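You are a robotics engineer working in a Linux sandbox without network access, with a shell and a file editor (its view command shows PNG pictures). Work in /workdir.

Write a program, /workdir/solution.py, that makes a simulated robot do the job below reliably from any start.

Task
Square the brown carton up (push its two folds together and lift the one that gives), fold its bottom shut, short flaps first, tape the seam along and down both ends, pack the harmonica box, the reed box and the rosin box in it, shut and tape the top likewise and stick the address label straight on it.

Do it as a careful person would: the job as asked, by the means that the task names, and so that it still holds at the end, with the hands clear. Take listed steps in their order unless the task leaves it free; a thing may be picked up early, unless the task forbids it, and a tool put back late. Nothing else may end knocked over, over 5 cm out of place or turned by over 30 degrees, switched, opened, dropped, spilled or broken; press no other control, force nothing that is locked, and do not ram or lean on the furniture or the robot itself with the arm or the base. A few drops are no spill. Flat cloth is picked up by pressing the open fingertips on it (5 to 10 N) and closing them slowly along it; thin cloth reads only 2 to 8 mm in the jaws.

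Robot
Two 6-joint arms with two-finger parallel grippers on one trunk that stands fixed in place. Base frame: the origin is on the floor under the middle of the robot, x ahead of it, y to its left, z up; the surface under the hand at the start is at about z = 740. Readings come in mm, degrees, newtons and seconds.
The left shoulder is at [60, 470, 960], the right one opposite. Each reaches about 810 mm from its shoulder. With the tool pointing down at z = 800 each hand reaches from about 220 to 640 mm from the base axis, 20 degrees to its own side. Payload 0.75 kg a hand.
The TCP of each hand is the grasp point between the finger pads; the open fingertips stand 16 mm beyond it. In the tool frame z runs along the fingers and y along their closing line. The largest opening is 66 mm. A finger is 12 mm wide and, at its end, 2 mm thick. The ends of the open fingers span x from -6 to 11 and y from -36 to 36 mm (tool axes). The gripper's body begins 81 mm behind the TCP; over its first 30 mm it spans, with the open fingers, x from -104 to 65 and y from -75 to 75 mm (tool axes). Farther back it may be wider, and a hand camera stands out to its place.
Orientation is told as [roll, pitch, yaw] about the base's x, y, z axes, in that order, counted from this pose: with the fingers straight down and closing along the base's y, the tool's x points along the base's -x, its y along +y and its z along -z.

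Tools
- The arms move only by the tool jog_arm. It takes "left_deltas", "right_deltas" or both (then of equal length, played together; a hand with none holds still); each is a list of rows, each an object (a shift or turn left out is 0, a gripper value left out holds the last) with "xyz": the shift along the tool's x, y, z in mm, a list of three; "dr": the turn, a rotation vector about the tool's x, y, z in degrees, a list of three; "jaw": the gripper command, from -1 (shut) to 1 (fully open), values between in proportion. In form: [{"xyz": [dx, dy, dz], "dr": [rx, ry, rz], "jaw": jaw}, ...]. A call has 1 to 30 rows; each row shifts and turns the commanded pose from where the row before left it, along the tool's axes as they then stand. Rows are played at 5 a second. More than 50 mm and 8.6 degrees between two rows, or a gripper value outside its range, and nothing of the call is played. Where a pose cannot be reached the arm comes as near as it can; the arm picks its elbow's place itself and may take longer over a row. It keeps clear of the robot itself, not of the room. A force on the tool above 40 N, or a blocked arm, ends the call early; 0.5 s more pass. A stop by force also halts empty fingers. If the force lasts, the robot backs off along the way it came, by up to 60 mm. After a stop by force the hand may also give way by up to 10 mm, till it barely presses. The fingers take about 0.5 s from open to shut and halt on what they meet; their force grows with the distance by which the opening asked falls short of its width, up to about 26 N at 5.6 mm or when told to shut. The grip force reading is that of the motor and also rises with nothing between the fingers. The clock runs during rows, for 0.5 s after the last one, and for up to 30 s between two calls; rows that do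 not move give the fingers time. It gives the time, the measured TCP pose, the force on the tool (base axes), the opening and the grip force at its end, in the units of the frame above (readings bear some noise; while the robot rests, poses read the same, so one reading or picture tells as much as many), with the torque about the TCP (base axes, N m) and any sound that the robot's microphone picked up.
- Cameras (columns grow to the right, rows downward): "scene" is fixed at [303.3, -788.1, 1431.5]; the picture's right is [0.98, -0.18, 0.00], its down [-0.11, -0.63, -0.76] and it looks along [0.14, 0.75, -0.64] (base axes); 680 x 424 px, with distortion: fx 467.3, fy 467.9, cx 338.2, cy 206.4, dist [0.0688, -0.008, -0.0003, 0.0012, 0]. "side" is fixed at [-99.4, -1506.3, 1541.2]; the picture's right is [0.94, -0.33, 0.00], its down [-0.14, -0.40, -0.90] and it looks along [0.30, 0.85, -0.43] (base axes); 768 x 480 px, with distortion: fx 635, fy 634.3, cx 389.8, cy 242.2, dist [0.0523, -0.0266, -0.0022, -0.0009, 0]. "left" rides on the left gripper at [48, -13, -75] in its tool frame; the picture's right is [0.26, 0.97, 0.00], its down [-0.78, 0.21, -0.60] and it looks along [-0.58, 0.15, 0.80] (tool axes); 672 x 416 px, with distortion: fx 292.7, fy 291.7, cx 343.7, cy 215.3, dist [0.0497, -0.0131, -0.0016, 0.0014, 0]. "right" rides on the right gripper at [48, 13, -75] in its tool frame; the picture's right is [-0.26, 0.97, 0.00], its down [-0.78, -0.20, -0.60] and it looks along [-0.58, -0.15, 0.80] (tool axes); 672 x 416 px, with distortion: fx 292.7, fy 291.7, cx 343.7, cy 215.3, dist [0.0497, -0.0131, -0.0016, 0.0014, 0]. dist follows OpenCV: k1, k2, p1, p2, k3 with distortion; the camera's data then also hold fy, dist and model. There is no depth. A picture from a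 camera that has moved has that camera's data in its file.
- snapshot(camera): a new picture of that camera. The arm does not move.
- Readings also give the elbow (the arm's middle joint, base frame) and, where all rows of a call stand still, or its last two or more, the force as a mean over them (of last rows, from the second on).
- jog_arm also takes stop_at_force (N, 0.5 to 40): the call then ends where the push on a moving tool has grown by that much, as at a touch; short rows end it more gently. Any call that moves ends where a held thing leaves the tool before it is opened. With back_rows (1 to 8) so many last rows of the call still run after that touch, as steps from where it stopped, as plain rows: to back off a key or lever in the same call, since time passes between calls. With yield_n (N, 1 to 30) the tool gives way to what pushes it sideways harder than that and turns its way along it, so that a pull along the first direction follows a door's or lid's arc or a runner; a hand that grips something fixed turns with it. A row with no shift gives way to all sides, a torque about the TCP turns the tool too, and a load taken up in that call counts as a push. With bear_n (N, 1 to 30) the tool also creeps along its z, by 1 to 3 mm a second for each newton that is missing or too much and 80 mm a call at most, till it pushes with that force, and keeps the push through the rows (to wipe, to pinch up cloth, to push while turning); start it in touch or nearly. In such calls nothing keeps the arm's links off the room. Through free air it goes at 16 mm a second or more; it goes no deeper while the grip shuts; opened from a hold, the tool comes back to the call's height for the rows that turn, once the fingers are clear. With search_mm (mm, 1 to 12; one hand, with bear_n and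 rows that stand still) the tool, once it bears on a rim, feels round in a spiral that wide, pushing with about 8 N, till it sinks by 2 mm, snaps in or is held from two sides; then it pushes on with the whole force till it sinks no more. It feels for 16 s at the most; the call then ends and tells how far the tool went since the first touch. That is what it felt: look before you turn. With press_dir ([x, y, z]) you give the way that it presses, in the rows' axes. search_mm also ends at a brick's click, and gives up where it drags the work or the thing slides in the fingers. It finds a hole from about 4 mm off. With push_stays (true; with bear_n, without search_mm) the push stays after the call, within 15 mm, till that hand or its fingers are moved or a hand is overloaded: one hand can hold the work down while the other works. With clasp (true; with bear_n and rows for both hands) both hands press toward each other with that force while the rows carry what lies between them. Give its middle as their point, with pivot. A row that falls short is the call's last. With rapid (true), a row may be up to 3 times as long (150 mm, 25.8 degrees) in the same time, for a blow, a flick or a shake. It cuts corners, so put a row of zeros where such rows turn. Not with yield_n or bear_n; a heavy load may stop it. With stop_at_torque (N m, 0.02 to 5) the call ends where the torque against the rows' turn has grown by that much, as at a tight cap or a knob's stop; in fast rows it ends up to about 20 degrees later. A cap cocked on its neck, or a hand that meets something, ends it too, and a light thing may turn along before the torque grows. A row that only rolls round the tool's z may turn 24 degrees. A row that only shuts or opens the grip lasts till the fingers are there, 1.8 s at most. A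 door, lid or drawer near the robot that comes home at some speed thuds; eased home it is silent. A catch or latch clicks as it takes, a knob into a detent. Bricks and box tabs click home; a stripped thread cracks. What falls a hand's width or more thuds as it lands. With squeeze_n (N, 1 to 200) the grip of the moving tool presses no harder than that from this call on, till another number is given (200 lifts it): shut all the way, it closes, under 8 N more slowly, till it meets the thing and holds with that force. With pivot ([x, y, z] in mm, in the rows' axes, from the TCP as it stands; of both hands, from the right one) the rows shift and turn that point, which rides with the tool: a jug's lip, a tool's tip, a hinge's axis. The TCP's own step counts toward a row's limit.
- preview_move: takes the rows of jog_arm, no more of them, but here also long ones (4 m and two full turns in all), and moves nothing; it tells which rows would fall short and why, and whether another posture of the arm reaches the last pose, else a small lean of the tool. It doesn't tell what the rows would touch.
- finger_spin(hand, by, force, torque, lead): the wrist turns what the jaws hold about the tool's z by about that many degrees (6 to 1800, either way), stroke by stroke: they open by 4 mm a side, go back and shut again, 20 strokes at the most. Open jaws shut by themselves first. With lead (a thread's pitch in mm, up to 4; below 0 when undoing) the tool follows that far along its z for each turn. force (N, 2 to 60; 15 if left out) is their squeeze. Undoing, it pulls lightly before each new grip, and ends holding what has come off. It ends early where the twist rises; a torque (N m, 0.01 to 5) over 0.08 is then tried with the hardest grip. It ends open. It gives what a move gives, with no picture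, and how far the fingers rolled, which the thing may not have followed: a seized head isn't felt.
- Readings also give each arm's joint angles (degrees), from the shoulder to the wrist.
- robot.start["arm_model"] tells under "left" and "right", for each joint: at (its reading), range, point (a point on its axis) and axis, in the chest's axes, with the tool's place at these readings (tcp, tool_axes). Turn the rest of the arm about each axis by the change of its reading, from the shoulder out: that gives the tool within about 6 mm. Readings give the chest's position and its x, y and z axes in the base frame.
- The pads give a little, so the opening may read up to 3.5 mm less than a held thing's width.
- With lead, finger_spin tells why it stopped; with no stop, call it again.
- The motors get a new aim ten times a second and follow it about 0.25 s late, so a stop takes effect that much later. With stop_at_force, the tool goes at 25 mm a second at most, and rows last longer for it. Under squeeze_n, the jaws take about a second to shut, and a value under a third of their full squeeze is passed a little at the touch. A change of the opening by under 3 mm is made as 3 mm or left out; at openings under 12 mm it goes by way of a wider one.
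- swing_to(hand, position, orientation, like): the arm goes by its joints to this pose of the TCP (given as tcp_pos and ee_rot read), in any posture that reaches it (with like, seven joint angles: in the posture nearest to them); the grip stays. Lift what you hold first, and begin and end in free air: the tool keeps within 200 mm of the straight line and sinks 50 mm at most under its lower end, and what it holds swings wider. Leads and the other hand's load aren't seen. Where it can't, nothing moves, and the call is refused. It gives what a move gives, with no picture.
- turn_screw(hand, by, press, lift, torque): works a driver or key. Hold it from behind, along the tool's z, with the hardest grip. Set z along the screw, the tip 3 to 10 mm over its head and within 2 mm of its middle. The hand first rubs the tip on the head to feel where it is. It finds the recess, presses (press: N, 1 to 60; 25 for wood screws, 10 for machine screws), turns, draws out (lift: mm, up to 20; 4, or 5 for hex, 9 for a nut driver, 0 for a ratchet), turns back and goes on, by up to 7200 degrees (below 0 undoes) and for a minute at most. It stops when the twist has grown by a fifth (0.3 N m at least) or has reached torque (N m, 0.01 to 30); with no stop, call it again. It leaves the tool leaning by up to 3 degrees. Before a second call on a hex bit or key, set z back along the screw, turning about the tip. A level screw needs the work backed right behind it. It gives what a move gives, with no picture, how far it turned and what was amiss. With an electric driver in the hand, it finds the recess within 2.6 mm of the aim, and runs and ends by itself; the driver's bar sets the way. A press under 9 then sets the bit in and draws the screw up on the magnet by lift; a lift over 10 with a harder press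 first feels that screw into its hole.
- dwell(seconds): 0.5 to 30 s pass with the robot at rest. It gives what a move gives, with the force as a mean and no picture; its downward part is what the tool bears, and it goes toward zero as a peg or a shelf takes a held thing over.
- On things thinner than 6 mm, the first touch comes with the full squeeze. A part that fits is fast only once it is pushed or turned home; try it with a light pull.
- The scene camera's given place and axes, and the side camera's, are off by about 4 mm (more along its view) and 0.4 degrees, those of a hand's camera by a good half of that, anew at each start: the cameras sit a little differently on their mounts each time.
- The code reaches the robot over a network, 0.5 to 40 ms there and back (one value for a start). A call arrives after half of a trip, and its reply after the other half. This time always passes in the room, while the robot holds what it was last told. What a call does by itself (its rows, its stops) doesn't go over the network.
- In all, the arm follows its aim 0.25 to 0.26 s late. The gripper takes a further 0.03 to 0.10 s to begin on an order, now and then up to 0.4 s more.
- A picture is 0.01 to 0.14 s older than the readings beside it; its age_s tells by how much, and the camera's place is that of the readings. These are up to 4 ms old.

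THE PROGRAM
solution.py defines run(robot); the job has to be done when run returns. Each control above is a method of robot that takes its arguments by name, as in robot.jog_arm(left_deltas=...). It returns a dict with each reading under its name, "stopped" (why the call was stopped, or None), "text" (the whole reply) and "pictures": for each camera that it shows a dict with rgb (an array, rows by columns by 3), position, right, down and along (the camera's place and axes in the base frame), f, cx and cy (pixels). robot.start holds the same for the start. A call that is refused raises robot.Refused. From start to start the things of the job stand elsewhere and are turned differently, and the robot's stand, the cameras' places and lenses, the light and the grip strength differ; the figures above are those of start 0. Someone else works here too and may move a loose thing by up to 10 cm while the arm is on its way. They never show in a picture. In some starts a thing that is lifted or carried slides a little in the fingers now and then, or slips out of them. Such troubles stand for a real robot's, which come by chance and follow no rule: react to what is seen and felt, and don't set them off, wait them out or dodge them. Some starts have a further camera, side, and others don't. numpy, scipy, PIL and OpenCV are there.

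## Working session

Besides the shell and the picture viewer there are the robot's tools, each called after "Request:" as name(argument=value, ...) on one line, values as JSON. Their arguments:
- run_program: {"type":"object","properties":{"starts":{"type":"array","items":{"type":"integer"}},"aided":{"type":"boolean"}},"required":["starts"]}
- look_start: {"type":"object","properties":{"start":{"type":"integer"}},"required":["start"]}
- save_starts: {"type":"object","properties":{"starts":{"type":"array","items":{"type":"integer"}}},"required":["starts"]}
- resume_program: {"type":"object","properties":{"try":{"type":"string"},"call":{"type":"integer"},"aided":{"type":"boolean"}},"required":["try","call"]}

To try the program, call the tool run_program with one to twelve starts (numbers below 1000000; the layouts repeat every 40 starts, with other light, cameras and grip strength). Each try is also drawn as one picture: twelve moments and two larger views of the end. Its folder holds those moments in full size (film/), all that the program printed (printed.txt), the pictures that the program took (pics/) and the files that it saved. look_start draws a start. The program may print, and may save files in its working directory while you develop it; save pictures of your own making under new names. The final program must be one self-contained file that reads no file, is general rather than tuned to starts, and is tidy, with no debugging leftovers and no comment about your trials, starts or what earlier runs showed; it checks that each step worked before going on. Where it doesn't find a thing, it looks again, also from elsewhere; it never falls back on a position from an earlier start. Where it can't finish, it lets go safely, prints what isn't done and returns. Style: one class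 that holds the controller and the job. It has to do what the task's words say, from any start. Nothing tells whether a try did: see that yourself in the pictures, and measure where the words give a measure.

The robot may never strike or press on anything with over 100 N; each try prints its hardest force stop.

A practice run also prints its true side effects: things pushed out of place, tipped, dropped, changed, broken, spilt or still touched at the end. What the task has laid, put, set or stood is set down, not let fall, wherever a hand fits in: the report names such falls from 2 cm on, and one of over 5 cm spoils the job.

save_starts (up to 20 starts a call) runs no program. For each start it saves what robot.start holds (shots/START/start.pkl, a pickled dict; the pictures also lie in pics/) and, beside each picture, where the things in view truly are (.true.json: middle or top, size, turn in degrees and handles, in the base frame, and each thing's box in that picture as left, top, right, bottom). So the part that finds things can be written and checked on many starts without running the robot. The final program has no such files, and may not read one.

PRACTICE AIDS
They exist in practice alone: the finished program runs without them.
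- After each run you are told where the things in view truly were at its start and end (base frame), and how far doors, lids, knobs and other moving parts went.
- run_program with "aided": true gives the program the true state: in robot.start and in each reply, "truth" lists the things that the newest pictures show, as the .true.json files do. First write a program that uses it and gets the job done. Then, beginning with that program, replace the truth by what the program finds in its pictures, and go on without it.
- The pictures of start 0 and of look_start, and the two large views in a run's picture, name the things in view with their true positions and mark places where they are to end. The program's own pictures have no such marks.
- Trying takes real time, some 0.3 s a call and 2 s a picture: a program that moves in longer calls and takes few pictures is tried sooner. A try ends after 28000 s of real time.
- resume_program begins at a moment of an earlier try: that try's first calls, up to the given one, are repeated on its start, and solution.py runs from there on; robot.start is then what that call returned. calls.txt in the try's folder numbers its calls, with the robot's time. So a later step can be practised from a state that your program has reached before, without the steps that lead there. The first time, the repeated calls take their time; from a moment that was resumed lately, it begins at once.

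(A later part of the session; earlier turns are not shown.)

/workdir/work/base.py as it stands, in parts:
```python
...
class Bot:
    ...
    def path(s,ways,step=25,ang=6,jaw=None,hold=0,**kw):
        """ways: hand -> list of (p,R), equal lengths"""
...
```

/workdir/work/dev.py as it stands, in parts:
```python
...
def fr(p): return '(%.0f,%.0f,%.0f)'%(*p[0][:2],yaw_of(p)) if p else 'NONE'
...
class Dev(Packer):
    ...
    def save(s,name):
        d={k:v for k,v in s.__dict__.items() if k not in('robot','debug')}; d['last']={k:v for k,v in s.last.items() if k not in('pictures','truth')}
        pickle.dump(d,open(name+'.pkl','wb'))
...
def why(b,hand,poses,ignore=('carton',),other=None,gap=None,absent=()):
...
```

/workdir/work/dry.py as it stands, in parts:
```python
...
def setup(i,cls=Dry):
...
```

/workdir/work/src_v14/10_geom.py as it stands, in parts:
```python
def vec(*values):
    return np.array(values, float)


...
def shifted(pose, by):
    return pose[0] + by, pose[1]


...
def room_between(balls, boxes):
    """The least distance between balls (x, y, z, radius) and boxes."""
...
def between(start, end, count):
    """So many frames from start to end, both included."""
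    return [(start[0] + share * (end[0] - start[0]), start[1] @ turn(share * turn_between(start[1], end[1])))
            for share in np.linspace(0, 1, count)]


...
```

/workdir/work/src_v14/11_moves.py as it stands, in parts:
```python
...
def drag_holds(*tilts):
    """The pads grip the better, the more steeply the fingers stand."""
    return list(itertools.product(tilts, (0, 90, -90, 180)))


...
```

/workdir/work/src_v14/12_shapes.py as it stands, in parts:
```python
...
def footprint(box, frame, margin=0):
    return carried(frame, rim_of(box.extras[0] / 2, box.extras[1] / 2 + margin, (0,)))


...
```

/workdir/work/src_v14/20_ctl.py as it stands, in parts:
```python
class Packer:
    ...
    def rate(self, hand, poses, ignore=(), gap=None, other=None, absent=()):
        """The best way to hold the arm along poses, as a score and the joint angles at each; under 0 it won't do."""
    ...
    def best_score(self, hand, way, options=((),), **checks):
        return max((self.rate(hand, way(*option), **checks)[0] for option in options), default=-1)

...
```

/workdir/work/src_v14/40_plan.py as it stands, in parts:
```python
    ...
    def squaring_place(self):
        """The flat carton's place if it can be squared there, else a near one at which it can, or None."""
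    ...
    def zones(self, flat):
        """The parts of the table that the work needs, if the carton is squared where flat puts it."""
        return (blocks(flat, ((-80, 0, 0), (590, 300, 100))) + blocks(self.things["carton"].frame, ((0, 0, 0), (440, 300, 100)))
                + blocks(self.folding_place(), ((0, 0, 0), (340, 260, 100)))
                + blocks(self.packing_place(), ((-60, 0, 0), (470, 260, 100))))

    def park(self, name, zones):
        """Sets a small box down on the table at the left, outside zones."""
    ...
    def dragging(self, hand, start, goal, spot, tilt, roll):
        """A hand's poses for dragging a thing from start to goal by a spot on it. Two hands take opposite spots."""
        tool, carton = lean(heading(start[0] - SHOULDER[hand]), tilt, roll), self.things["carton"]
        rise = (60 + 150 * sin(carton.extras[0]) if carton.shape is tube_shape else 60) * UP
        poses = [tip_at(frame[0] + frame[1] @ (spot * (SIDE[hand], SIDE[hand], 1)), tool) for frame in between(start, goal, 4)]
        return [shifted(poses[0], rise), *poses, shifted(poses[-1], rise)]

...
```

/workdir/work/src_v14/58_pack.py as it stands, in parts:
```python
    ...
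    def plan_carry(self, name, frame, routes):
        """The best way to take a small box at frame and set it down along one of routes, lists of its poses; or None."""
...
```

```bash
cd /workdir && cat work/src/00_head.py work/src/11_moves.py
```

```text
"""Squares a flat carton, tapes its bottom, packs three boxes, tapes its top and labels it."""
import contextlib
import itertools
import math
import re
from types import SimpleNamespace

import cv2
import numpy as np
from scipy.sparse.csgraph import dijkstra
from scipy.spatial.transform import Rotation

JOB = ("square the carton", "fold the short bottom flaps", "tape the bottom", "turn the carton over",
       "pack the harmonica box", "pack the reed box", "pack the rosin box", "fold the short top flaps", "tape the top",
       "lay the label on", "press the label down")
# Lengths are in mm, angles in degrees. A pose is a pair (position, axes as columns).
TABLE = 740.0
LEFT, RIGHT = HANDS = ("left", "right")
SIDE, OTHER = {LEFT: -1, RIGHT: 1}, {LEFT: RIGHT, RIGHT: LEFT}
SHOULDER = {LEFT: np.array([60.0, 470, 960]), RIGHT: np.array([60.0, -470, 960])}
UPPER_ARM, FOREARM, HAND, ELBOW_OFFSET = 305.9, 300.0, 199.8, 11.31
LIMITS = np.array([[-175.0, 175], [-104, 70], [2, 178], [-175, 175], [-105, 126], [-175, 175]])
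FRICTION_LAG = np.array([0.27, 0.5, 0.48, 0.15, 0.15, 0.33])
SOFTNESS = np.array([0.8, 0.32, 0.31, 0.7, 0.4, 2.5])  # degrees that a joint gives for each N m
FLANGE = np.array([[0.0, 0, 1], [0, 1, 0], [-1, 0, 0]])
DOWN = np.diag([-1.0, 1, -1])
UP = np.array([0.0, 0, 1])
ORIGIN = np.zeros(3), np.eye(3)
OPENING = 66.0
ROW_LIMITS = 49, 8.5  # how far a row may shift and turn the tool
# Half sizes of the squared carton: along its seam, across it, up its walls and up to the edges of its open flaps.
LENGTH, BREADTH, WALL, TALL = 123.5, 88.5, 50.5, 137.0
UPRIGHT = 102.5  # the height of its walls' tops when it stands on its shut bottom
LABEL_PLACE = 40  # how far from the seam the label's middle is to lie
ITEMS = {"harmonica box": (115, 40, 30), "reed box": (85, 52, 26), "rosin box": (55, 45, 28)}
ITEM_COLOURS = {"harmonica box": "red", "reed box": "yellow", "rosin box": "green"}
# The tape gun in its own frame, x from its handle to its nose: its roller's middle, and all of it as balls.
ROLLER = np.array([141.5, -49.5, 0])
GUN = np.array([(x, -16.5, 0, 19) for x in (-140, -110, -80)] + [(38, 9.5, 0, 58), (100, -30, 0, 32), (141.5, -49.5, 0, 27)])
GUN_BOXES = (((-84, -16.5, -7), (138, 24, 44)), ((38, 9.5, 0), (104, 104, 54)), ((118, -28, 0), (72, 68, 58)))
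FEEDER_BOXES = (((27, 0, -38), (122, 122, 76)), ((-44, 0, 0), (28, 78, 4)))  # in the label's frame
# Colours, after division by the table's: the direction and the length of (red - green, green - blue).
HUES = {"brown": (50, 0.3), "red": (8, 0.65), "yellow": (76, 0.75), "green": (142, 0.42), "blue": (237, 0.43)}
CELL = 6
GRID = np.stack(np.meshgrid(np.arange(100.0, 860, CELL), np.arange(-800.0, 560, CELL), indexing="ij"), axis=2)
# How far an arm's joints and shoulder may be off their readings, and the places and axes of fixed and hand cameras.
ARM_SPREAD = np.array([0.8, 0.3, 0.35, 2.5, 1.5, 2.6, 4, 1.2, 1.6])
SKEW_SPREAD = np.array([[4, 4, 8, 0.4, 0.4, 0.4], [1.6, 1.6, 3.5, 0.2, 0.2, 0.15]])
# How far a thing may be shifted along and turned about its own axes when it lies on the table, or aslant on something else.
LYING, ASLANT = (50, 50, 0, 0, 0, 30), (50, 50, 15, 20, 20, 30)
# Joint angles: at rest, and those from which the hand cameras survey the table with the wrists turned in many ways.
REST = np.array([0.0, -30, 115, 0, 70, 0])
SURVEY = {LEFT: ((72, 18, 71, -38, 67, -122), (71, 30, 49, -51, 104, -137), (51, 20, 97, 98, 28, 14),
                 (37, 46, 42, 42, 90, -33), (13, 21, 92, 84, 62, 101), (-7, 8, 88, 51, 99, 29), (-6, -16, 116, 42, 56, 131)),
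          RIGHT: ((67, 34, 58, -24, 101, 100), (76, 7, 104, -54, 86, -85), (56, -5, 140, -74, 62, -67),
                  (-18, 12, 130, 71, 88, -11), (-48, -1, 97, 53, 90, 103), (-57, -27, 134, 56, 61, 91),
                  (-35, -23, 108, -1, 77, -139))}
# The right hand's poses in the gun's frame.
TAPING_GRASP = vec(-38, -16.5, -3), lean(0, 45, 180)
MOVING_GRASPS = [(vec(-38, -16.5, -3), lean(0, tilt, roll))
                 for tilt, roll in ((33, 0), (45, 180), (20, 0), (45, 0), (33, 180), (0, 0), (0, 180))]


def taping(top, grasp, high=96, low=32, force=0, dabbing=False):
    """The right hand's poses for a strip of tape: up the right end at the pitch high, over its corner to the seam's middle,
    to the left corner, down the left end at the pitch low, and for the cut. Each is told by the roller's x along the seam
    and z over the flaps, the gun's pitch and the push. Dabbing up the end twists the gun less in a weak grip than rolling."""
    def rolling(x, z, pitch, along=0, down=0):
        axes = ry(pitch) @ rx(90)
        pose = placed(placed(top, (vec(x, 0, z) - axes @ ROLLER, axes)), grasp)
        return pressing(RIGHT, pose, top[1] @ vec(along, 0, -down), (ROLLER - grasp[0]) @ grasp[1])

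    end = LENGTH + 11
    dabs = [step for z in (-36, -23, -10, 2) for step in ((end + 5, z + 2, high), (end, z, high, -force, 3))]
    rising = [*dabs, (end + 5, 4, high)] if dabbing else [(end, -44, high), (end, -44, high, -force), (end, 6, high, -force)]
    stretches = ([(end + 24, -44, high), *rising],
                 [(end, 22, high, -3), (LENGTH - 6, 21, high), (LENGTH - 15, 19, high), (LENGTH - 17, 14, high, 0, 4.5),
                  (LENGTH - 60, 14, high / 2 + 44, 0, 6.5), (5, 14, 88, 0, 7)],
                 [(20 - LENGTH, 14, 78, 0, 7), (-LENGTH, 13, 75, 0, 5), (-end - 4, 16, 60)],
                 [(-end - 8, 0, low - 5), (5 - end, 0, low - 5, 5.5), (5 - end, -42, low, 5.5), (-end - 8, -42, low)],
                 [(-end - 10, -44, 66), (-end - 25, -30, 70), (-end - 40, 75, 70)])
    return [[rolling(*step) for step in steps] for steps in stretches]


# ---- The hands' poses for squaring, told from the flat carton's left fold: x along it, y away from the carton

LEFT_FOLD = level(-205, 0, 0, 90)
TUBE = level(-85, 0, BREADTH, 0)  # the squared carton's middle, told from the flat one's
SHIFT = 45  # how far the opening carton is slid to the right, away from the left hand
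BENT, BENDING_SLIDE = 134.5, 62  # the angle to which its walls are bent at last, and how far it slides meanwhile


def stop(roll, push=0.35, slid=0, back=0, up=0):
    """The left fingertips on the table against the left fold."""
    return tip_at((-14 * push, 2 - 10 * push - slid + back, up - 4), lean(-85, 33 + slid / 3.5, roll))


def poke(angle, push, back=0, up=0):
    """The right fingertips' corner against the right fold, which is raised by angle."""
    tool = lean(np.interp(angle, (10, 45), (65, 80)), np.interp(angle, (10, 50), (40, 45)))
    return tip_at((-6 * push, -240 - 171 * cos(angle) + 26 * push * cos(angle / 2) - back,
                   171 * sin(angle) - 26 * push * sin(angle / 2) + up - 0.5), tool)


def fork(roll, angle, slid=0, push=0.35, back=0, up=0):
    """The open right fingers astride the raised fold."""
    tool = lean(90, 18, roll)
    lower = vec(0, -240 - slid - 170 * cos(angle) - 3 * sin(angle) + 20 * cos(max(angle, 72)) / sin(max(angle, 72)),
                170 * sin(angle) - 14)
    upright = np.interp(angle, (70, 82), (0, 1))
    press = (1 - upright) * 26 * push * vec(-0.2, cos(angle / 2), -0.35 * sin(angle / 2)) + upright * vec(0, 1, -7)
    return lower + press + vec(0, 33 * cos(18) - back, 33 * sin(18) + up) - tool @ vec(2, 0, 16), tool


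def stopping(roll):
    return [stop(roll, 0, 0, 12, 40), stop(roll, 0, 0, 12, 4), stop(roll, 0, SHIFT, 0, 4), stop(roll, 0, SHIFT, 90, 70)]


def poking():
    return [poke(0, 0, 12, 70), poke(0, 0, 10), poke(30, 0), poke(65, 0)]


def forking(roll, angle=14):
    return [fork(roll, angle, 0, 0, 30, 70), fork(roll, angle, 0, 0, 25, 8), fork(roll, 45), fork(roll, 70),
            fork(roll, 70, SHIFT), fork(roll, 100, SHIFT), fork(roll, BENT, SHIFT + BENDING_SLIDE)]


def bending(roll, slid):
    """The fork's way beyond the upright. It ends straight down, so that the carton's underside slides to the right."""
    return [fork(roll, a, slid + max(0, BENDING_SLIDE + 170 * (cos(BENT) - cos(a)))) for a in np.linspace(104, BENT, 10)]


def drag_holds(*tilts):
    """The pads grip the better, the more steeply the fingers stand."""
    return list(itertools.product(tilts, (0, 90, -90, 180)))


# How the flat carton may be shifted to turn it, and where two hands may press on the shut carton to turn it.
SLIDES = [vec(x, y, 0) for x in range(-120, 121, 15) for y in range(-120, 151, 15)]
TURNING_SPOTS = [vec(95, 45, 1), vec(95, -45, 1), vec(108, -60, 1)]


# ---- The left hand's poses on the carton's flaps, and either hand's on the label

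def on_tube(box, along, tilt, roll, back=0):
    """Pinching a long flap of the open tube by its free edge; box is the tube's middle, with z toward that end."""
    tool = lean(0, tilt, roll)
    flap = placed(box, (vec(0, BREADTH - 2, WALL), rx(-2)))
    return placed(flap, (vec(along, 0, TALL - WALL - 11) - back * tool[:, 2], tool))


TUBE_HOLDS = [(*spot, roll) for spot in ((-55, 50), (-70, 40), (-70, 30), (-85, 50)) for roll in (0, 180)]


def on_flap(top, side, angle, tilt, roll, back=0):
    """Pinching the near (-1) or the far (1) long flap, which is turned in by angle: by its left edge, or steeply from above."""
    flap = placed(top, (vec(0, side * (BREADTH - 1.75), 0), rx(side * angle)))
    if tilt < 55:
        return placed(flap, backed((vec(-70, 0, 74), lean(0, tilt, roll)), back))
    return placed(flap, (vec(-LENGTH + 14 - back, 0, 64), lean(0, tilt, roll)))


def on_label(label, pinch, tilt, back=0, up=0):
    """Pinching the label: pinch is the fingertips' x and y on it, the way that they point, and the hand's roll."""
    x, y, azimuth, roll = pinch
    tool = lean(azimuth, tilt, roll)
    return placed(label, (vec(x, y, up) - back * rz(azimuth)[:, 0] - tool @ vec(2, 0, 16), tool))


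def pinch_of(grasp):
    """The pinch by which a hand holds the label, from its pose in the label's frame."""
    return *(grasp[0] + grasp[1] @ (2, 0, 16))[:2], heading(grasp[1][:, 2]), math.copysign(90, grasp[1][2, 1])


def peeling(label, pinch, tilt):
    return [on_label(label, pinch, tilt, *step) for step in ((34, 25), (24, 0), (0, 0), (0, 30), (24, 100))]


def label_place(top, hand, side):
    return placed(top, level(0, LABEL_PLACE * side, 0, 90 + 90 * SIDE[hand]))


def laying(label, pinch):
    return [on_label(label, pinch, 60, *step) for step in ((0, 120), (0, 100), (0, 12), (0, 8), (40, 8), (70, 90))]


def pinning(label, *hold):
    """The other hand's shut fingertips over and on the label's free end."""
    return [placed(label, tip_at((25, 0, height), lean(*hold))) for height in (52, 2)]


PINNING_HOLDS = list(itertools.product((180, 135, -135, 90, -90), (35, 50), (0, 90, -90, 180)))
```

```bash
cd /workdir/work && cat > t221.py <<'E'
import sys; sys.path.insert(0,'/workdir/work')
from dry import *
b=setup(21)
n='harmonica box'; print(fr(b.things[n].frame),'edge',b.edge,[(k,fr(b.things[k].frame)) for k in ('reed box','rosin box','carton')])
for k in ('reed box','rosin box'):
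    if len(sys.argv)>1: b.park(k,b.zones(b.squaring_place())); print(k,fr(b.things[k].frame))
cap={}
b.carry=lambda name,routes:cap.update(routes=routes)
b.park(n,b.zones(b.squaring_place())); routes=cap['routes']; print('goal',fr(routes[0][-1]))
box=b.things[n]; start,(length,width,height)=box.frame,box.extras
spots=[vec(x*(length/2-9),y*(width/2-9),height/2) for x in (0,1,-1) for y in (0,1,-1)]
obstacles=b.obstacles('table',n); least=min(room_between(footprint(box,start),obstacles),5)-2; print('least',least,'plan here',b.plan_carry(n,start,routes))
for by in [(20,0),(40,0),(60,0),(80,0),(100,0),(40,40),(60,40),(60,-20),(0,100),(20,140),(120,0),(160,0)]:
    goal=shifted(start,(*by,0))
    print(by,goal[0][0]>b.edge+25,[round(room_between(footprint(box,f),obstacles)) for f in between(start,goal,8)],[bool(b.plan_carry(n,f,routes)) for f in between(start,goal,4)],
      {h:max(b.best_score(h,lambda *hold:b.dragging(h,start,goal,s,*hold),drag_holds(0,13,20),ignore=(n,)) for s in spots) for h in HANDS})
E
python3 t221.py; python3 t221.py 1
```

```text
(213,57,88) edge 211.0 [('reed box', '(301,23,-102)'), ('rosin box', '(277,199,143)'), ('carton', '(349,-296,-77)')]
goal (290,310,0)
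least 3 plan here None
(20, 0) False [8, 10, 13, 16, 19, 22, 22, 19] [False, False, False, False] {'left': np.float64(-0.6306512140132838), 'right': np.float64(-4.22960057618684)}
(40, 0) True [8, 13, 19, 22, 16, 11, 5, -1] [False, False, False, False] {'left': np.float64(-0.6306512140132838), 'right': np.float64(-4.22960057618684)}
(60, 0) True [8, 16, 22, 13, 5, -3, -11, -11] [False, False, False, False] {'left': np.float64(-0.6306512140132838), 'right': np.float64(-4.22960057618684)}
(80, 0) True [8, 19, 16, 5, -6, -11, -11, -11] [False, False, False, False] {'left': np.float64(-0.6306512140132838), 'right': np.float64(-4.22960057618684)}
(100, 0) True [8, 22, 11, -3, -11, -11, -11, -11] [False, False, False, False] {'left': np.float64(-0.6306512140132838), 'right': np.float64(-4.22960057618684)}
(40, 40) True [8, 13, 19, 25, 21, 17, 12, 8] [False, False, False, False] {'left': np.float64(-0.6306512140132838), 'right': np.float64(-0.6887208554222226)}
(60, 40) True [8, 16, 24, 17, 10, 3, -5, -11] [False, False, False, True] {'left': np.float64(-0.6306512140132838), 'right': np.float64(-6.095461728921862)}
(60, -20) True [8, 16, 21, 12, 3, -2, -11, -11] [False, False, False, False] {'left': np.float64(-0.6306512140132838), 'right': np.float64(-0.6184654669826699)}
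(0, 100) False [8, 8, 8, 8, 8, 8, 7, 8] [False, False, False, False] {'left': np.float64(-0.0493552306680467), 'right': np.float64(-0.6273291227945748)}
(20, 140) False [8, 10, 13, 16, 0, 1, 1, -3] [False, False, False, False] {'left': np.float64(-0.09081069925820984), 'right': np.float64(-0.4061105263157003)}
(120, 0) True [8, 22, 5, -11, -11, -11, -11, -11] [False, False, False, False] {'left': np.float64(-0.6306512140132838), 'right': np.float64(-0.44734580932342566)}
(160, 0) True [8, 16, -6, -11, -11, -11, -3, 19] [False, False, False, True] {'left': np.float64(-0.6306512140132838), 'right': np.float64(-6.095461728921862)}
(213,57,88) edge 211.0 [('reed box', '(301,23,-102)'), ('rosin box', '(277,199,143)'), ('carton', '(349,-296,-77)')]
reed box (330,310,180)
rosin box (450,310,180)
goal (570,280,0)
least 3 plan here None
(20, 0) False [8, 10, 13, 16, 19, 22, 25, 28] [False, False, False, False] {'left': np.float64(-0.6306512140132838), 'right': np.float64(-4.22960057618684)}
(40, 0) True [8, 13, 19, 25, 30, 36, 42, 48] [False, False, False, False] {'left': np.float64(-0.6306512140132838), 'right': np.float64(-4.22960057618684)}
(60, 0) True [8, 16, 25, 33, 42, 50, 59, 68] [False, False, False, True] {'left': np.float64(-0.6306512140132838), 'right': np.float64(-4.22960057618684)}
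(80, 0) True [8, 19, 30, 42, 53, 65, 76, 88] [False, False, True, True] {'left': np.float64(-0.6306512140132838), 'right': np.float64(-4.22960057618684)}
(100, 0) True [8, 22, 36, 50, 65, 79, 89, 86] [False, False, True, True] {'left': np.float64(-0.6306512140132838), 'right': np.float64(-4.22960057618684)}
(40, 40) True [8, 13, 19, 25, 30, 36, 42, 48] [False, False, False, False] {'left': np.float64(-0.6306512140132838), 'right': np.float64(-0.6887208554222226)}
(60, 40) True [8, 16, 25, 33, 42, 50, 59, 68] [False, False, False, True] {'left': np.float64(-0.6306512140132838), 'right': np.float64(-6.095461728921862)}
(60, -20) True [8, 16, 25, 33, 42, 50, 59, 68] [False, False, False, True] {'left': np.float64(-0.6306512140132838), 'right': np.float64(-0.6184654669826699)}
(0, 100) False [8, 8, 8, 8, 8, 8, 8, 8] [False, False, False, False] {'left': np.float64(-0.0493552306680467), 'right': np.float64(-0.6273291227945748)}
(20, 140) False [8, 10, 13, 16, 19, 22, 25, 28] [False, False, False, False] {'left': np.float64(-0.09081069925820984), 'right': np.float64(-0.4061105263157003)}
(120, 0) True [8, 25, 42, 59, 76, 89, 85, 81] [False, False, True, True] {'left': np.float64(-0.6306512140132838), 'right': np.float64(-0.44734580932342566)}
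(160, 0) True [8, 30, 53, 76, 88, 83, 77, 72] [False, True, True, True] {'left': np.float64(-0.6306512140132838), 'right': np.float64(-6.095461728921862)}
```

```bash
cd /workdir/work && cat > t221b.py <<'E'
import sys; sys.path.insert(0,'/workdir/work')
from dry import *
b=setup(21)
n='harmonica box'
box=b.things[n]; start,(length,width,height)=box.frame,box.extras
spots=[vec(x*(length/2-9),y*(width/2-9),height/2) for x in (0,1,-1) for y in (0,1,-1)]
goal=shifted(start,(80,0,0))
for h in HANDS:
    R=[]
    for s in spots:
        for hold in drag_holds(0,13,20,27,35,-13):
            R.append((b.rate(h,b.dragging(h,start,goal,s,*hold),ignore=(n,))[0],tuple(s),hold))
    R.sort(key=lambda r:-r[0])
    for r in R[:7]: print(h,round(r[0],1),np.round(r[1]),r[2],why(b,h,b.dragging(h,start,goal,vec(*r[1]),*r[2]),ignore=(n,)))
E
python3 t221b.py; grep -n "def lean" -A12 src/10_geom.py; grep -n "def tip_at" -A8 src/10_geom.py; grep -n "^FINGER\|^KNUCKLE\|^GRIPPER" -A3 src/10_geom.py; grep -n "def wiping" -A14 src/10_geom.py;  grep -n "def pressing" -A14 src/10_geom.py
```

```text
left 3.9 [-48.  11.  15.] (-13, -90) ['q4 -3..0 q5 63..76 q6 78..86 q3>81 q2<40 shelf 6 first 27']
left 3.2 [-48.  11.  15.] (-13, 90) ['q4 -2..0 q5 63..76 q6 -101..-92 q3>82 q2<40 shelf 6 first 27']
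left 2.6 [ 0. 11. 15.] (-13, -90) ['q4 -2..0 q5 69..83 q6 80..88 q3>67 q2<47 shelf 5 first 25']
left 2.1 [ 0. 11. 15.] (-13, 90) ['q4 -2..0 q5 69..82 q6 -98..-90 q3>67 q2<47 shelf 5 first 25']
left 1.5 [48. 11. 15.] (-13, -90) ['q4 -1..0 q5 77..92 q6 83..90 q3>47 q2<57 shelf 4 first 23']
left 1.1 [48. 11. 15.] (-13, 90) ['q4 -1..0 q5 77..92 q6 -96..-88 q3>47 q2<56 shelf 4 first 23']
left -0.2 [-48. -11.  15.] (-13, -90) ['q4 -2..0 q5 61..74 q6 80..88 q3>85 q2<38 shelf 2 first 7']
right 2.8 [-48. -11.  15.] (-13, 90) ['q4 -2..0 q5 80..97 q6 79..87 q3>38 q2<61 shelf 5 first 25']
right 2.2 [-48. -11.  15.] (-13, -90) ['q4 -2..0 q5 80..96 q6 -99..-91 q3>38 q2<61 shelf 5 first 25']
right -0.2 [-48.   0.  15.] (-13, 90) ['q4 -2..0 q5 80..95 q6 81..88 q3>41 q2<59 shelf 2 first 15']
right -0.2 [-48.  11.  15.] (-13, 90) ['q4 -1..0 q5 79..94 q6 82..89 q3>44 q2<58 shelf 2 first 6']
right -0.2 [-48.   0.  15.] (-13, -90) ['q4 -1..0 q5 80..95 q6 -98..-90 q3>41 q2<59 shelf 2 first 15']
right -0.2 [-48.  11.  15.] (-13, -90) ['q4 -1..0 q5 79..93 q6 -97..-89 q3>44 q2<58 shelf 2 first 6']
right -1.5 [  0. -11.  15.] (35, 0) ['q4 2..25 q5 8..22 q6 -33..-3 q3>91 q2<39 shelf -27 first 2']
48:def lean(azimuth, tilt, roll=0):
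49-    """Tool axes that point down, leaned by tilt toward azimuth and rolled about the fingers."""
50-    return rz(azimuth) @ ry(-tilt) @ DOWN @ rz(roll)
51-
52-
53-def tip_at(point, axes):
54-    """The pose that puts the shut fingertips over a point, their lowest corner at its height."""
55-    low = min(axes[2] @ vec(x, y, 16) for x in (-5, 9) for y in (-2, 2))
56-    middle = axes @ vec(2, 0, 16)
57-    return np.asarray(point, float) - vec(middle[0], middle[1], low), axes
58-
59-
60-def touching(point, axes, toward):
53:def tip_at(point, axes):
54-    """The pose that puts the shut fingertips over a point, their lowest corner at its height."""
55-    low = min(axes[2] @ vec(x, y, 16) for x in (-5, 9) for y in (-2, 2))
56-    middle = axes @ vec(2, 0, 16)
57-    return np.asarray(point, float) - vec(middle[0], middle[1], low), axes
58-
59-
60-def touching(point, axes, toward):
61-    """The pose in which the shut fingertips, coming toward a face, meet it at a point."""
241:GRIPPER = np.vstack([
242-    lattice((-16, 16), np.linspace(-72, 72, 7), (-77, -96)), lattice((-113, -88, -64), (-20, 20), (-97, -134)),
243-    lattice((48, 62), (-28, 0, 28), (-74, -89)),
244-    lattice((-8,), (0,), (-112,), 34), lattice((0,), (0,), (-145, -175, -205), 37)])
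245:FINGER = np.array([(2, 1, 10, 6), (2, 5, -6, 11), (2, 11, -26, 17)], float)
246:KNUCKLE = np.vstack([lattice((-20, 2, 23), (20,), (-47,), 7), lattice((-13, 13), (20,), (-63,), 7)])
80:def wiping(hand, poses):
81-    """The poses to aim at so that the fingertips bear down along poses. Friction is allowed for where it draws them in."""
82-    frictions = [0 * UP] + [6 * way / (np.linalg.norm(way) + 1) for way in np.gradient([pose[0] for pose in poses], axis=0)]
83-    return [max((pressing(hand, pose, force - 5 * UP) for force in (0, friction)), key=lambda aim: aim[0][2])
84-            for pose, friction in zip([poses[0], *poses], frictions)]
85-
86-
87-def shifted(pose, by):
88-    return pose[0] + by, pose[1]
89-
90-
91-def backed(pose, by):
92-    """The pose drawn back along the fingers."""
93-    return shifted(pose, -by * pose[1][:, 2])
94-
73:def pressing(hand, pose, force, point=(0, 0, 16)):
74-    """The pose to aim at so that the soft arm, held at this pose, pushes with this force at a point of the tool."""
75-    for q in inverse(hand, pose):
76-        return forward(hand, q + give(hand, q, force, point))
77-    return pose
78-
79-
80-def wiping(hand, poses):
81-    """The poses to aim at so that the fingertips bear down along poses. Friction is allowed for where it draws them in."""
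82-    frictions = [0 * UP] + [6 * way / (np.linalg.norm(way) + 1) for way in np.gradient([pose[0] for pose in poses], axis=0)]
83-    return [max((pressing(hand, pose, force - 5 * UP) for force in (0, friction)), key=lambda aim: aim[0][2])
84-            for pose, friction in zip([poses[0], *poses], frictions)]
85-
86-
87-def shifted(pose, by):
```

```bash
cd /workdir/work && grep -n "drag_holds\|dragging\|drag_alone\|self.drag(" src/*.py | cut -c1-170; cat src/52_stand.py src/55_clasp.py
```

```text
src/11_moves.py:76:def drag_holds(*tilts):
src/40_plan.py:132:                    self.drag("carton", (via, start[1]), [10 * UP])
src/40_plan.py:134:                    self.drag("carton", turned, spots[::3], HANDS)
src/40_plan.py:137:            self.drag("carton", (goal[0], flat[1]), [10 * UP])
src/40_plan.py:157:                if self.best_score(RIGHT, lambda *hold: self.dragging(RIGHT, via, swivelled(via, corner), corner, *hold),
src/40_plan.py:158:                                   drag_holds(0, 13), ignore=("carton",)) > least:
src/40_plan.py:165:                self.drag("carton", via, [10 * UP])
src/40_plan.py:167:            self.drag("carton", swivelled(via, corner), [corner])
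src/40_plan.py:169:    def dragging(self, hand, start, goal, spot, tilt, roll):
src/40_plan.py:170:        """A hand's poses for dragging a thing from start to goal by a spot on it. Two hands take opposite spots."""
src/40_plan.py:176:    def drag_alone(self, name, goal, spots):
src/40_plan.py:179:        for holds, spot, hand in itertools.product((drag_holds(0, 13), drag_holds(20)), spots, HANDS[::-1]):
src/40_plan.py:180:            if not self.holds[hand] and self.best_score(hand, lambda *hold: self.dragging(hand, start, goal, spot, *hold),
src/40_plan.py:182:                self.drag(name, goal, [spot], (hand,), holds)
src/40_plan.py:186:    def drag(self, name, goal, spots, hands=(RIGHT,), holds=drag_holds(0, 13)):
src/40_plan.py:192:        ways, _ = self.ready(lambda hand, *option: self.dragging(hand, known.frame, goal, *option),
src/55_clasp.py:36:            self.drag_alone("carton", (goal[0], top[1]), [UP])
src/55_clasp.py:38:            self.drag("carton", goal, TURNING_SPOTS, HANDS)
src/58_pack.py:38:                    and self.drag_alone(name, goal, spots)):
src/80_label.py:45:                    return self.drag("carton", goal, TURNING_SPOTS, HANDS)
src/80_label.py:46:                if self.drag_alone("carton", goal, [UP]):

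    def push_tube(self, by=40):
        """Pushes the lying tube toward the left hand, with the open right fingers low on its right wall."""
        carton = self.things["carton"]
        goal = placed(carton.frame, level(-by, 0, 0, 0))
        if room_between(carried(placed(goal, TUBE), rim_of(LENGTH, TALL, (-50,))), self.room["label"]) < 10:
            raise RuntimeError("the feeder is in the carton's way")

        def way(tilt, roll):
            return [placed(carton.frame, touching(vec(38.5 + x, 0, z), lean(180, tilt, roll), vec(-1, 0, 0)))
                    for x, z in ((40, 60), (15, 18), (-by, 18), (30 - by, 50))]

        self.clear_for(RIGHT)
        self.grip({RIGHT: OPENING})
        poses, _ = self.ready_one(RIGHT, way, itertools.product((40, 50), (0, 180)), ignore=("carton",))
        self.hope_for(frame=goal)
        self.go(RIGHT, *poses[1:], step=6)
        self.review()

    def stand_up(self):
        """Takes the lying tube by its upper near flap and stands it at the folding place, that end up."""
        tube, place = placed(self.things["carton"].frame, TUBE), self.folding_place()
        swing = turn_between(tube[1], place[1])[2]

        def tipped(pitch, lift):
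            """The tube pitched up over its far lower edge, which is drawn to its place on the way."""
            late = max(pitch, 60)
            frame = tube[1] @ rz((late - 60) / 30 * swing)
            first = tube[0] + tube[1] @ vec(85 * cos(self.things["carton"].extras[0]), -TALL, 0)
            last = place[0] + frame @ (vec(0, -BREADTH, 0) + rx(90 - late) @ vec(0, 2 * BREADTH, 2 * TALL))
            axes = frame @ rx(90 - pitch)
            centre = first + min(pitch / 50, 1) * (last - first) - axes @ vec(0, BREADTH, TALL)
            return vec(*centre[:2], TABLE + BREADTH * cos(pitch) + TALL * sin(pitch) + lift), axes

        def clears(track):
            rim = rim_of(LENGTH, BREADTH, (-TALL, -WALL))
            return all(room_between(carried(box, rim), self.room["label"]) > 15 for box in track[3:])

        # It is turned in the air and set down straight: dragged over the table, it would be pulled out of square.
        tracks = [[tipped(pitch, lift * min(pitch / 60, 1)) for pitch in (0, 10, 20, 30, 40, 50, 60, 68, 76, 84, 90)]
                  for lift in (35, 55, 75, 95)]
        track = [*next(filter(clears, tracks), tracks[-1]), tipped(90, 2)]
        self.note("lift", track[-2][0][2] - TABLE - TALL)

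        def way(*hold):
            return [on_tube(track[0], *hold, 50), *[on_tube(box, *hold) for box in track], on_tube(track[-1], *hold, 50)]

        self.grip({LEFT: 48})
        poses, _ = self.ready_one(LEFT, way, TUBE_HOLDS, ignore=("carton",))
        self.confirm("carton", LEFT)
        self.go(LEFT, poses[1], step=10)
        self.grip({LEFT: 0})
        self.check_grip(LEFT, "flap", 3)
        self.hope_for(upturned_shape, shifted(place, (TALL + WALL) * UP), (0,) * 5)
        self.show("pinched")
        self.go(LEFT, *poses[2:-1], step=10, angle=3)
        self.grip({LEFT: 40})
        self.go(LEFT, poses[-1], step=10)
        self.show("free")
        self.review()

    # ---- Moving the whole carton

    def tow(self, place):
        """Takes the open carton to place by a long flap. While its walls can shear it is lifted, so that they spring square."""
        carton = self.things["carton"]
        track = between(carton.frame, level(*place[0][:2], carton.frame[0][2], yaw_of(place)), 4)
        lift = 25 * UP * len(carton.extras[4:])

        def way(side, *hold):
            steps = [(track[0], 45), (track[0], 0), *[(shifted(top, lift), 0) for top in track], (track[-1], 0), (track[-1], 45)]
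            return [on_flap(top, side, carton.extras[1 + side], *hold, back) for top, back in steps]

        tilts = (85, 75, 62) if carton.extras[3] > 75 else (50, 40, 25)
        self.grip({LEFT: 36})
        poses, _ = self.ready_one(LEFT, way, itertools.product((-1, 1), tilts, (0, 180)), ignore=("carton",))
        self.confirm("carton")
        self.go(LEFT, poses[1], step=8)
        self.grip({LEFT: 0})
        self.check_grip(LEFT, "flap", 3)
        self.hope_for(frame=track[-1])
        self.go(LEFT, *poses[2:-2], step=8, angle=3, hold=1)
        self.settle({LEFT: poses[-3]}, axes=(1, 1, 0))
        self.show("towed")
        self.go(LEFT, poses[-2], step=8, hold=1)
        self.grip({LEFT: 36})
        self.go(LEFT, poses[-1], step=10)
        self.review()

    def turn_over(self):
        """Lifts the taped carton between the finger pads, rolls it over and sets it down at the packing place."""
        place = self.packing_place()
        top = self.things["carton"].frame
        goal = level(max(place[0][0] + 15, self.edge + BREADTH + 5), -90, top[0][2], yaw_of(place))
        if self.cramped:
            self.drag_alone("carton", (goal[0], top[1]), [UP])
        if any(apart(self.things["carton"].frame, goal) > (50, 14)):
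            self.drag("carton", goal, TURNING_SPOTS, HANDS)
        top = self.things["carton"].frame
        swing = turn_between(top[1], place[1])[2]
        first, last = top[0] - 72 * UP, place[0] + 72 * UP
        aloft = vec(*(first + last)[:2] / 2, TABLE + 240)
        steps = [(first + 15 * UP, 0, 25), (first, 0, 4), (first, 0, 0), (first + 90 * UP, 0, 0),
                 *[(aloft, over, 0) for over in np.linspace(0, 180, 9)], *[(last + up * UP, 180, 0) for up in (100, 15, -2)],
                 (last, 180, 6), (last + 15 * UP, 180, 25)]

        def clasp(hand, box, tilt, off):
            inward = vec(-SIDE[hand], 0, 0)
            pose = touching(-(LENGTH + off) * inward, lean(90 + 90 * SIDE[hand], tilt, 180), inward)
            return pressing(hand, placed(box, pose), (0 if off else 12) * box[1] @ inward)

        def way(hand, sense, skew):
            return [clasp(hand, (middle, top[1] @ rz(swing * over / 180) @ rx(sense * over + skew)), 90 - 12 * cos(over), off)
                    for middle, over, off in steps]

        self.grip({hand: OPENING for hand in HANDS})
        ways, _ = self.ready(way, {hand: [(0,), (18,), (-18,)] for hand in HANDS}, [(1,), (-1,)], ignore=("carton",))
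        self.confirm("carton")
        self.follow(part(ways, 1, 3), step=6)
        self.hope_for(upright_shape, shifted(place, UPRIGHT * UP), (0,) * 4)
        self.show("clasp")
        self.follow(part(ways, 3, -2), step=9, angle=4)
        self.show("carried")
        self.follow(part(ways, -2), step=6)
        self.review()
```

```bash
cd /workdir && cat runs/085_start223/printed.txt | cut -c1-220; ls runs/085_start223/pics/*.png | sed 's/.*\///; s/.png//' | tr '\n' ' '
```

```text
Couldn't put the harmonica box aside: a move was stopped: stopped in row 6 (left hand): the held thing left the tool; the commanded pose is now the measured one.
Couldn't move the carton for folding its bottom: the flap isn't in the left hand.
Couldn't move the carton for folding its bottom: the flap isn't in the left hand.
Giving up, as it didn't manage to move the carton for folding its bottom. Not done: tape the bottom, turn the carton over, pack the harmonica box, pack the reed box, pack the rosin box, fold the short top flaps, tape the
000_left 000_right 000_scene 000_side 007_left 009_left 014_left 017_left 021_left 024_left 026_left 031_right 035_right 037_right 041_right 044_right 046_right 050_right 053_scene 054_side 058_right 059_scene 060_side 062_right 063_scene 064_side 080_right 081_scene 082_side 088_left 089_scene 090_side 092_left 093_scene 094_side 115_scene 116_side 126_left 127_scene 128_side 133_left 134_scene 135_side 137_left 138_scene 139_side 160_left 161_scene 162_side 164_left 165_scene 166_side 181_left 183_right 184_scene 185_side 187_left 188_scene 189_side 193_left 194_scene 195_side 197_left 198_scene 199_side 223_scene 224_side 226_scene 227_side 257_left 259_right 260_scene 261_side 265_left 266_scene 267_side 276_left 278_right 279_scene 280_side 283_scene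 284_side 295_left 297_right 298_scene 299_side 304_scene 305_side 321_left 323_right 324_scene 325_side 328_scene 329_side 338_left 340_right 341_scene 342_side 345_scene 346_side 355_left 357_right 358_scene 359_side 362_scene 363_side 371_left 373_right 374_scene 375_side 378_scene 379_side 387_left 389_right 390_scene 391_side 
```

```bash
cd /workdir && python3 - <<'E'
from PIL import Image, ImageDraw
d='runs/085_start223/pics/'
names=['223_scene','260_scene','266_scene','279_scene','298_scene','324_scene','341_scene','358_scene','390_scene']
W,H=453,283
im=Image.new('RGB',(3*W,3*H))
for i,n in enumerate(names):
    p=Image.open(d+n+'.png').convert('RGB').resize((W,H)); ImageDraw.Draw(p).text((4,4),n,fill=(255,255,0)); im.paste(p,((i%3)*W,(i//3)*H))
im.save('work/c1.png')
E
cat work/src/50_square.py
```

```text
    # ---- Squaring the carton

    def follow_at(self, frame, step=8, **ways):
        """Takes one hand or both along poses that are told in a frame."""
        self.follow({hand: [placed(frame, pose) for pose in poses] for hand, poses in ways.items()}, step=step)

    def ready_at(self, frame, hand, way, rolls=(90, -90)):
        """Takes a hand to the beginning of the poses way(roll), which are told in a frame, and gives the roll that suits it."""
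        options = [(roll,) for roll in rolls]
        return self.ready_one(hand, lambda roll: [placed(frame, pose) for pose in way(roll)], options, ignore=("carton",))[1][0]

    def square_up(self):
        """Opens the carton to a tube, and bends its creases so far and for so long that they spring back to square."""
        carton = self.things["carton"]
        fold, angle = placed(carton.frame, LEFT_FOLD), 0 if carton.shape is flat_shape else carton.extras[0]
        if angle < 65:
            twist, slid = self.raise_fold(fold, angle)
        else:
            self.clear_for(RIGHT)
            self.grip({RIGHT: OPENING})
            twist, slid = self.ready_at(fold, RIGHT, lambda roll: [*forking(roll, angle)[:2], *bending(roll, 0)]), 0
            self.follow_at(fold, right=[forking(twist, angle)[1], fork(twist, angle, 0, 0, 0, 3), fork(twist, angle)])
        aside = slid + BENDING_SLIDE
        self.hoped = [thing(tube_shape, "brown", placed(carton.frame, level(aside, 0, 0, 0)), (a,)) for a in (90, 60, 15)]
        self.follow_at(fold, 6, right=bending(twist, slid))
        self.show("over")
        for _ in range(2):
            self.call("dwell", seconds=30)
        self.show("dwelt")
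        self.follow_at(fold, right=[*[fork(twist, a, aside) for a in np.linspace(BENT, 88, 10)],
                                    fork(twist, 88, aside, 0, 20, 45)])
        self.show("free")
        self.review()

    def raise_fold(self, fold, angle):
        """Pushes the carton's two folds together and lifts the right one, which gives, till the walls have passed the upright.
        Gives the right hand's roll, and how far the carton has slid."""
        self.grip({LEFT: 0, RIGHT: 0})
        roll = self.ready_at(fold, LEFT, stopping)
        if angle < 9:
            self.ready_at(fold, RIGHT, lambda _: poking(), (0,))
            self.confirm("carton")
            self.follow_at(fold, 6, left=[stop(roll, 0, 0, 12)], right=[poke(0, 0, 10, -4)])
            self.confirm("carton")
            self.hope_for(tube_shape, extras=(15,))
            self.touch_table(LEFT, 4)
            self.touch_table(RIGHT, 4.5)
            self.follow_at(fold, 6, left=[stop(roll, 0)], right=[poke(0, 0)])
            self.show("in")
            for angles in ((0, 4, 8, 16, 25, 35, 45, 55, 65), (55, 45, 35, 25)):
                pushes = np.interp(angles, (8, 25), (1.2, 0.3))
                self.follow_at(fold, left=[stop(roll, push) for push in pushes], right=list(map(poke, angles, pushes)))
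            self.follow_at(fold, right=[poke(25, 0, 20, 8), poke(25, 0, 30, 60)])
            self.show("poked")
            angle = 14
        else:
            self.follow_at(fold, 6, left=[stop(roll, 0, 0, 12), stop(roll)])
        self.grip({RIGHT: OPENING})
        twist = self.ready_at(fold, RIGHT, lambda roll: forking(roll, angle))
        self.follow_at(fold, 20, right=[forking(twist, angle)[1]])
        self.follow_at(fold, right=[fork(twist, angle, 0, 0, 0, 3), *[fork(twist, a) for a in np.linspace(angle, 70, 10)[1:]]])
        self.show("70")
        self.follow_at(fold, left=[stop(roll, 0, 0, 0, 12), stop(roll, 0, SHIFT, 0, 10)],
                       right=[fork(twist, 70), fork(twist, 70, SHIFT)])
        self.follow_at(fold, right=[fork(twist, a, SHIFT) for a in (76, 82, 87)])
        for _ in range(3):
            pushed = (self.miss(LEFT) @ fold[1])[1] + 2
            lead = pushed - (self.miss(RIGHT) @ fold[1])[1]
            self.follow_at(fold, right=[fork(twist, 87, SHIFT - lead)])
        self.show("87")
        self.follow_at(fold, 10, left=[stop(roll, 0, SHIFT, 30, 20), stop(roll, 0, SHIFT, 90, 70)],
                       right=[fork(twist, 92, SHIFT - lead), fork(twist, 100, SHIFT - (lead + pushed) / 2)])
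        self.travel(LEFT, REST)
        return twist, SHIFT - pushed

    def touch_table(self, hand, depth):
        """With the fingertips aimed depth into the table: takes the height at which they rest as the table's."""
        self.note("touch", hand, self.miss(hand)[2] - depth)
        self.shift[hand] = self.shift[hand] - np.clip(self.miss(hand)[2] - depth, -2, 2) * UP
```

View /workdir/work/c1.png

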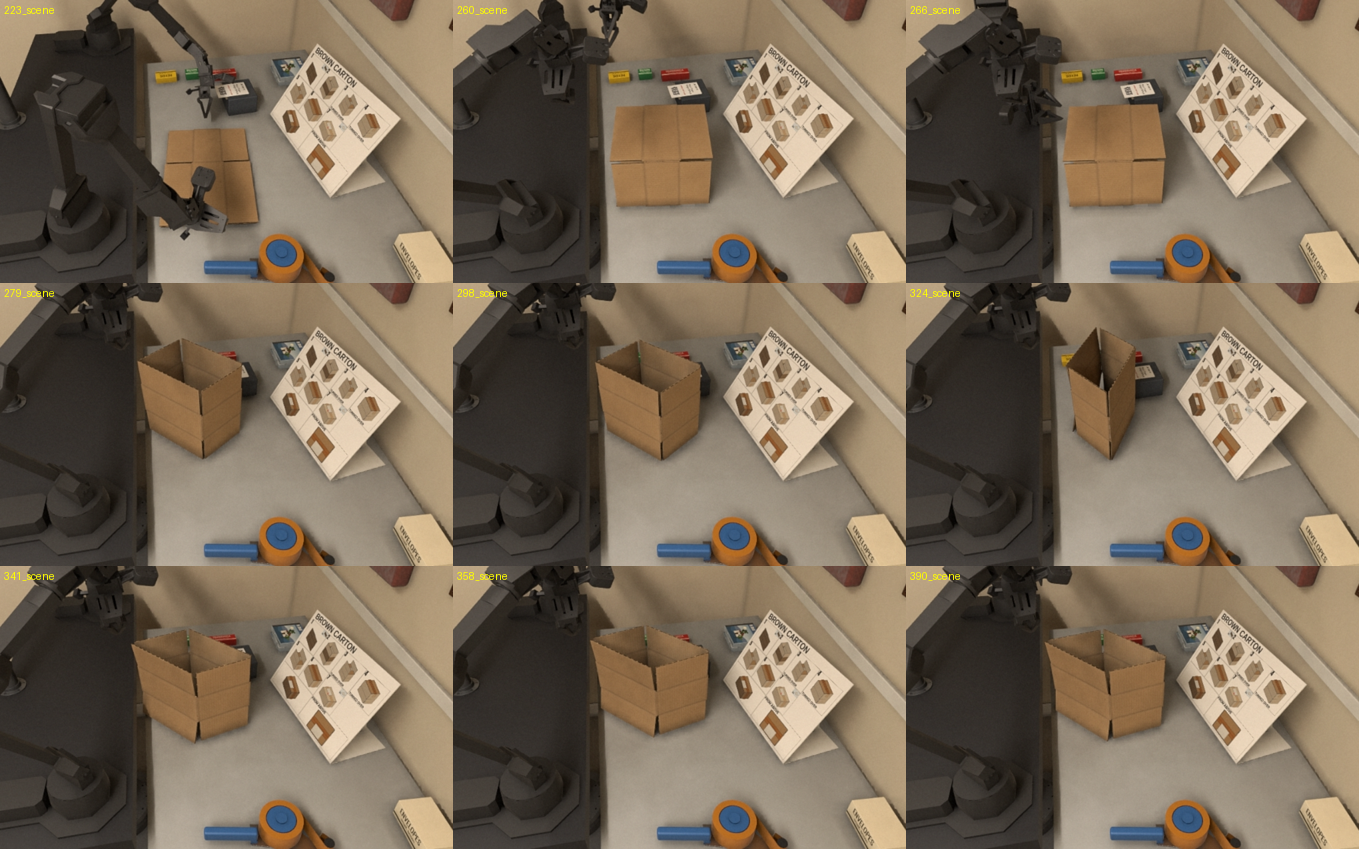

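```bash
cd /workdir && sed -n '276,345p' runs/085_start223/calls.txt | cut -c1-190; cat work/src/60_fold.py
```

```text
276 543.3 s snapshot
277 550.0 s jog_arm
278 550.9 s jog_arm
279 552.6 s jog_arm
280 553.7 s jog_arm
281 558.2 s dwell
282 559.3 s jog_arm
283 560.2 s jog_arm
284 568.8 s dwell
285 569.7 s jog_arm
286 570.6 s jog_arm
287 587.1 s dwell
288 591.4 s jog_arm
289 592.9 s jog_arm
290 595.9 s jog_arm
291 595.9 s snapshot
292 599.7 s jog_arm
293 599.7 s snapshot
294 599.8 s snapshot
295 599.8 s snapshot
296 608.0 s jog_arm
297 611.8 s jog_arm
298 611.8 s snapshot
299 611.9 s snapshot
300 613.7 s jog_arm
301 615.0 s jog_arm
302 621.4 s jog_arm
303 622.9 s jog_arm
304 624.2 s jog_arm
305 625.7 s jog_arm
306 627.0 s jog_arm
307 629.6 s jog_arm
308 629.6 s snapshot
309 630.5 s jog_arm
310 630.5 s snapshot
311 630.5 s snapshot
312 630.6 s snapshot
313 632.8 s jog_arm
314 635.1 s jog_arm
315 635.1 s snapshot
316 635.1 s snapshot
317 637.0 s jog_arm
318 638.3 s jog_arm
319 640.4 s jog_arm
320 642.0 s jog_arm
321 644.1 s jog_arm
322 645.6 s jog_arm
323 646.9 s jog_arm
324 649.1 s jog_arm
325 649.1 s snapshot
326 650.0 s jog_arm
327 650.0 s snapshot
328 650.0 s snapshot
329 650.1 s snapshot
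330 652.4 s jog_arm
331 654.7 s jog_arm
332 654.7 s snapshot
333 654.7 s snapshot
334 656.6 s jog_arm
335 657.9 s jog_arm
336 660.2 s jog_arm
337 661.9 s jog_arm
338 664.8 s jog_arm
339 666.3 s jog_arm
340 668.3 s jog_arm
341 668.3 s snapshot
342 670.0 s jog_arm
343 670.0 s snapshot
344 670.0 s snapshot
345 670.1 s snapshot

    # ---- Folding the flaps

    def fold_short(self, over=150):
        """Folds in both short flaps, so far and for so long that they spring back to level."""
        top = self.things["carton"].frame

        def push(hand, tilt, roll, angle, back=0):
            end = SIDE[hand]
            normal = vec(end * cos(angle), 0, sin(angle))
            point = vec(end * 120, 0, -3.5) + 64 * vec(-end * sin(angle), 0, cos(angle)) + (3.5 + back) * normal
            tool = lean(90 + 90 * end, np.interp(angle, (0, 50, 95, 150), (tilt, 42, 42, 8)), roll)
            return placed(top, touching(point, tool, -normal))

        def way(hand, rise, *own):
            hold = hand, *own
            return [shifted(push(*hold, 0, 25 - rise / 5), rise * UP), push(*hold, 0, 12),
                    *[push(*hold, a) for a in np.linspace(0, over, 10)],
                    push(*hold, 120, 5), push(*hold, 95, 10), backed(push(*hold, 90, 30), 70)]

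        self.grip({hand: 0 for hand in HANDS})
        ways, _ = self.ready(way, {hand: list(itertools.product((45, 10), (42, 30), (0, 180))) for hand in HANDS},
                             ignore=("carton",))
        self.confirm("carton")
        for flaps in ((0, 90, 0, 90), (0, 90, 0, 0), (0, 0, 0, 90)):
            self.hope_for(extras=(*flaps, *self.things["carton"].extras[4:]))
        self.follow(part(ways, 1, -3), step=8)
        for seconds in (4, 8, 16):
            self.settle({hand: ways[hand][-4] for hand in HANDS})
            self.call("dwell", seconds=seconds)
        self.show("dwelt")
        self.follow(part(ways, -3), step=12)
        self.review()

    def fold_long(self, side, angle=80):
        """Takes a long flap by its left edge and turns it in, pressing the carton on the table meanwhile."""
        top, flaps = self.things["carton"].frame, self.things["carton"].extras.copy()
        angles = np.linspace(flaps[1 + side], angle, 9)

        def way(*hold):
            steps = [(angles[0], 55), *[(a, 0) for a in angles], (0.75 * angle, 0), (0.5 * angle, 0), (0.5 * angle, 55)]
            return [on_flap(top, side, a, *hold, back) for a, back in steps]

        self.grip({LEFT: 36})
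        poses, _ = self.ready_one(LEFT, way, itertools.product((85, 75), (0, 180)), ignore=("carton",))
        self.confirm("carton")
        self.go(LEFT, poses[1], step=8)
        self.grip({LEFT: 0})
        self.check_grip(LEFT, "flap", 3)
        flaps[1 + side] = 38
        self.hope_for(extras=flaps)
        self.show("pinched")
        forces = np.interp(angles, (0, 20, 45, 80), (8, 9, 5, 2.5))
        self.go(LEFT, *[pressing(LEFT, pose, -force * UP, (0, 0, 0)) for pose, force in zip(poses[1:], forces)], step=6, hold=3)
        self.show("folded")
        self.go(LEFT, *poses[-3:-1], step=8)
        self.grip({LEFT: 36})
        self.go(LEFT, poses[-1], step=10)
        self.review()

    def hold_shut(self, force=14):
        """Presses the near long flap down with the right hand, then both with the open left fingers astride the seam."""
        top = self.things["carton"].frame

        def helper(tilt, roll, angle, back=0):
            normal = vec(0, -cos(angle), sin(angle))
            point = vec(70, 1.75 - BREADTH, 0) + 58 * vec(0, sin(angle), cos(angle)) + (1.75 + back) * normal
            return placed(top, touching(point, lean(90, tilt, roll), -normal))

        def press(tilt, roll, height):
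            return placed(top, tip_at((-75, np.interp(height, (5, 52), (-3, 13)), 2 + height), lean(0, tilt, roll)))

        def way(hand, *hold):
            if hand == LEFT:
                return [press(*hold, 95)] * 6 + [press(*hold, height) for height in (52, 25, 0)]
            return [shifted(helper(*hold, 30, 20), 35 * UP), *[helper(*hold, a) for a in (35, 50, 65, 78, 88, 88, 88, 88)]]

        self.grip({LEFT: OPENING, RIGHT: 0})
        ways, holds = self.ready(way, {LEFT: list(itertools.product((35, 45), (0, 180))),
                                       RIGHT: list(itertools.product((25, 40), (0, 180)))}, ignore=("carton",))
        self.confirm("carton")
        for angle in (90, 53):
            self.hope_for(extras=(angle, 90, angle, 90))
        self.follow(part(ways, 1, 6), step=8)
        self.settle({RIGHT: ways[RIGHT][5]})
        self.show("near")
        self.things["carton"].extras[0] = 88
        top = self.glance("carton")
        poses = way(LEFT, *holds[LEFT])
        self.go(LEFT, *poses[6:], step=8)
        self.go(LEFT, pressing(LEFT, poses[-1], -force * UP), step=6)
        self.show("both")
        self.nudge(RIGHT, 60 * UP)
        self.things["carton"].extras[:] = 90
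        return self.glance("carton")
```

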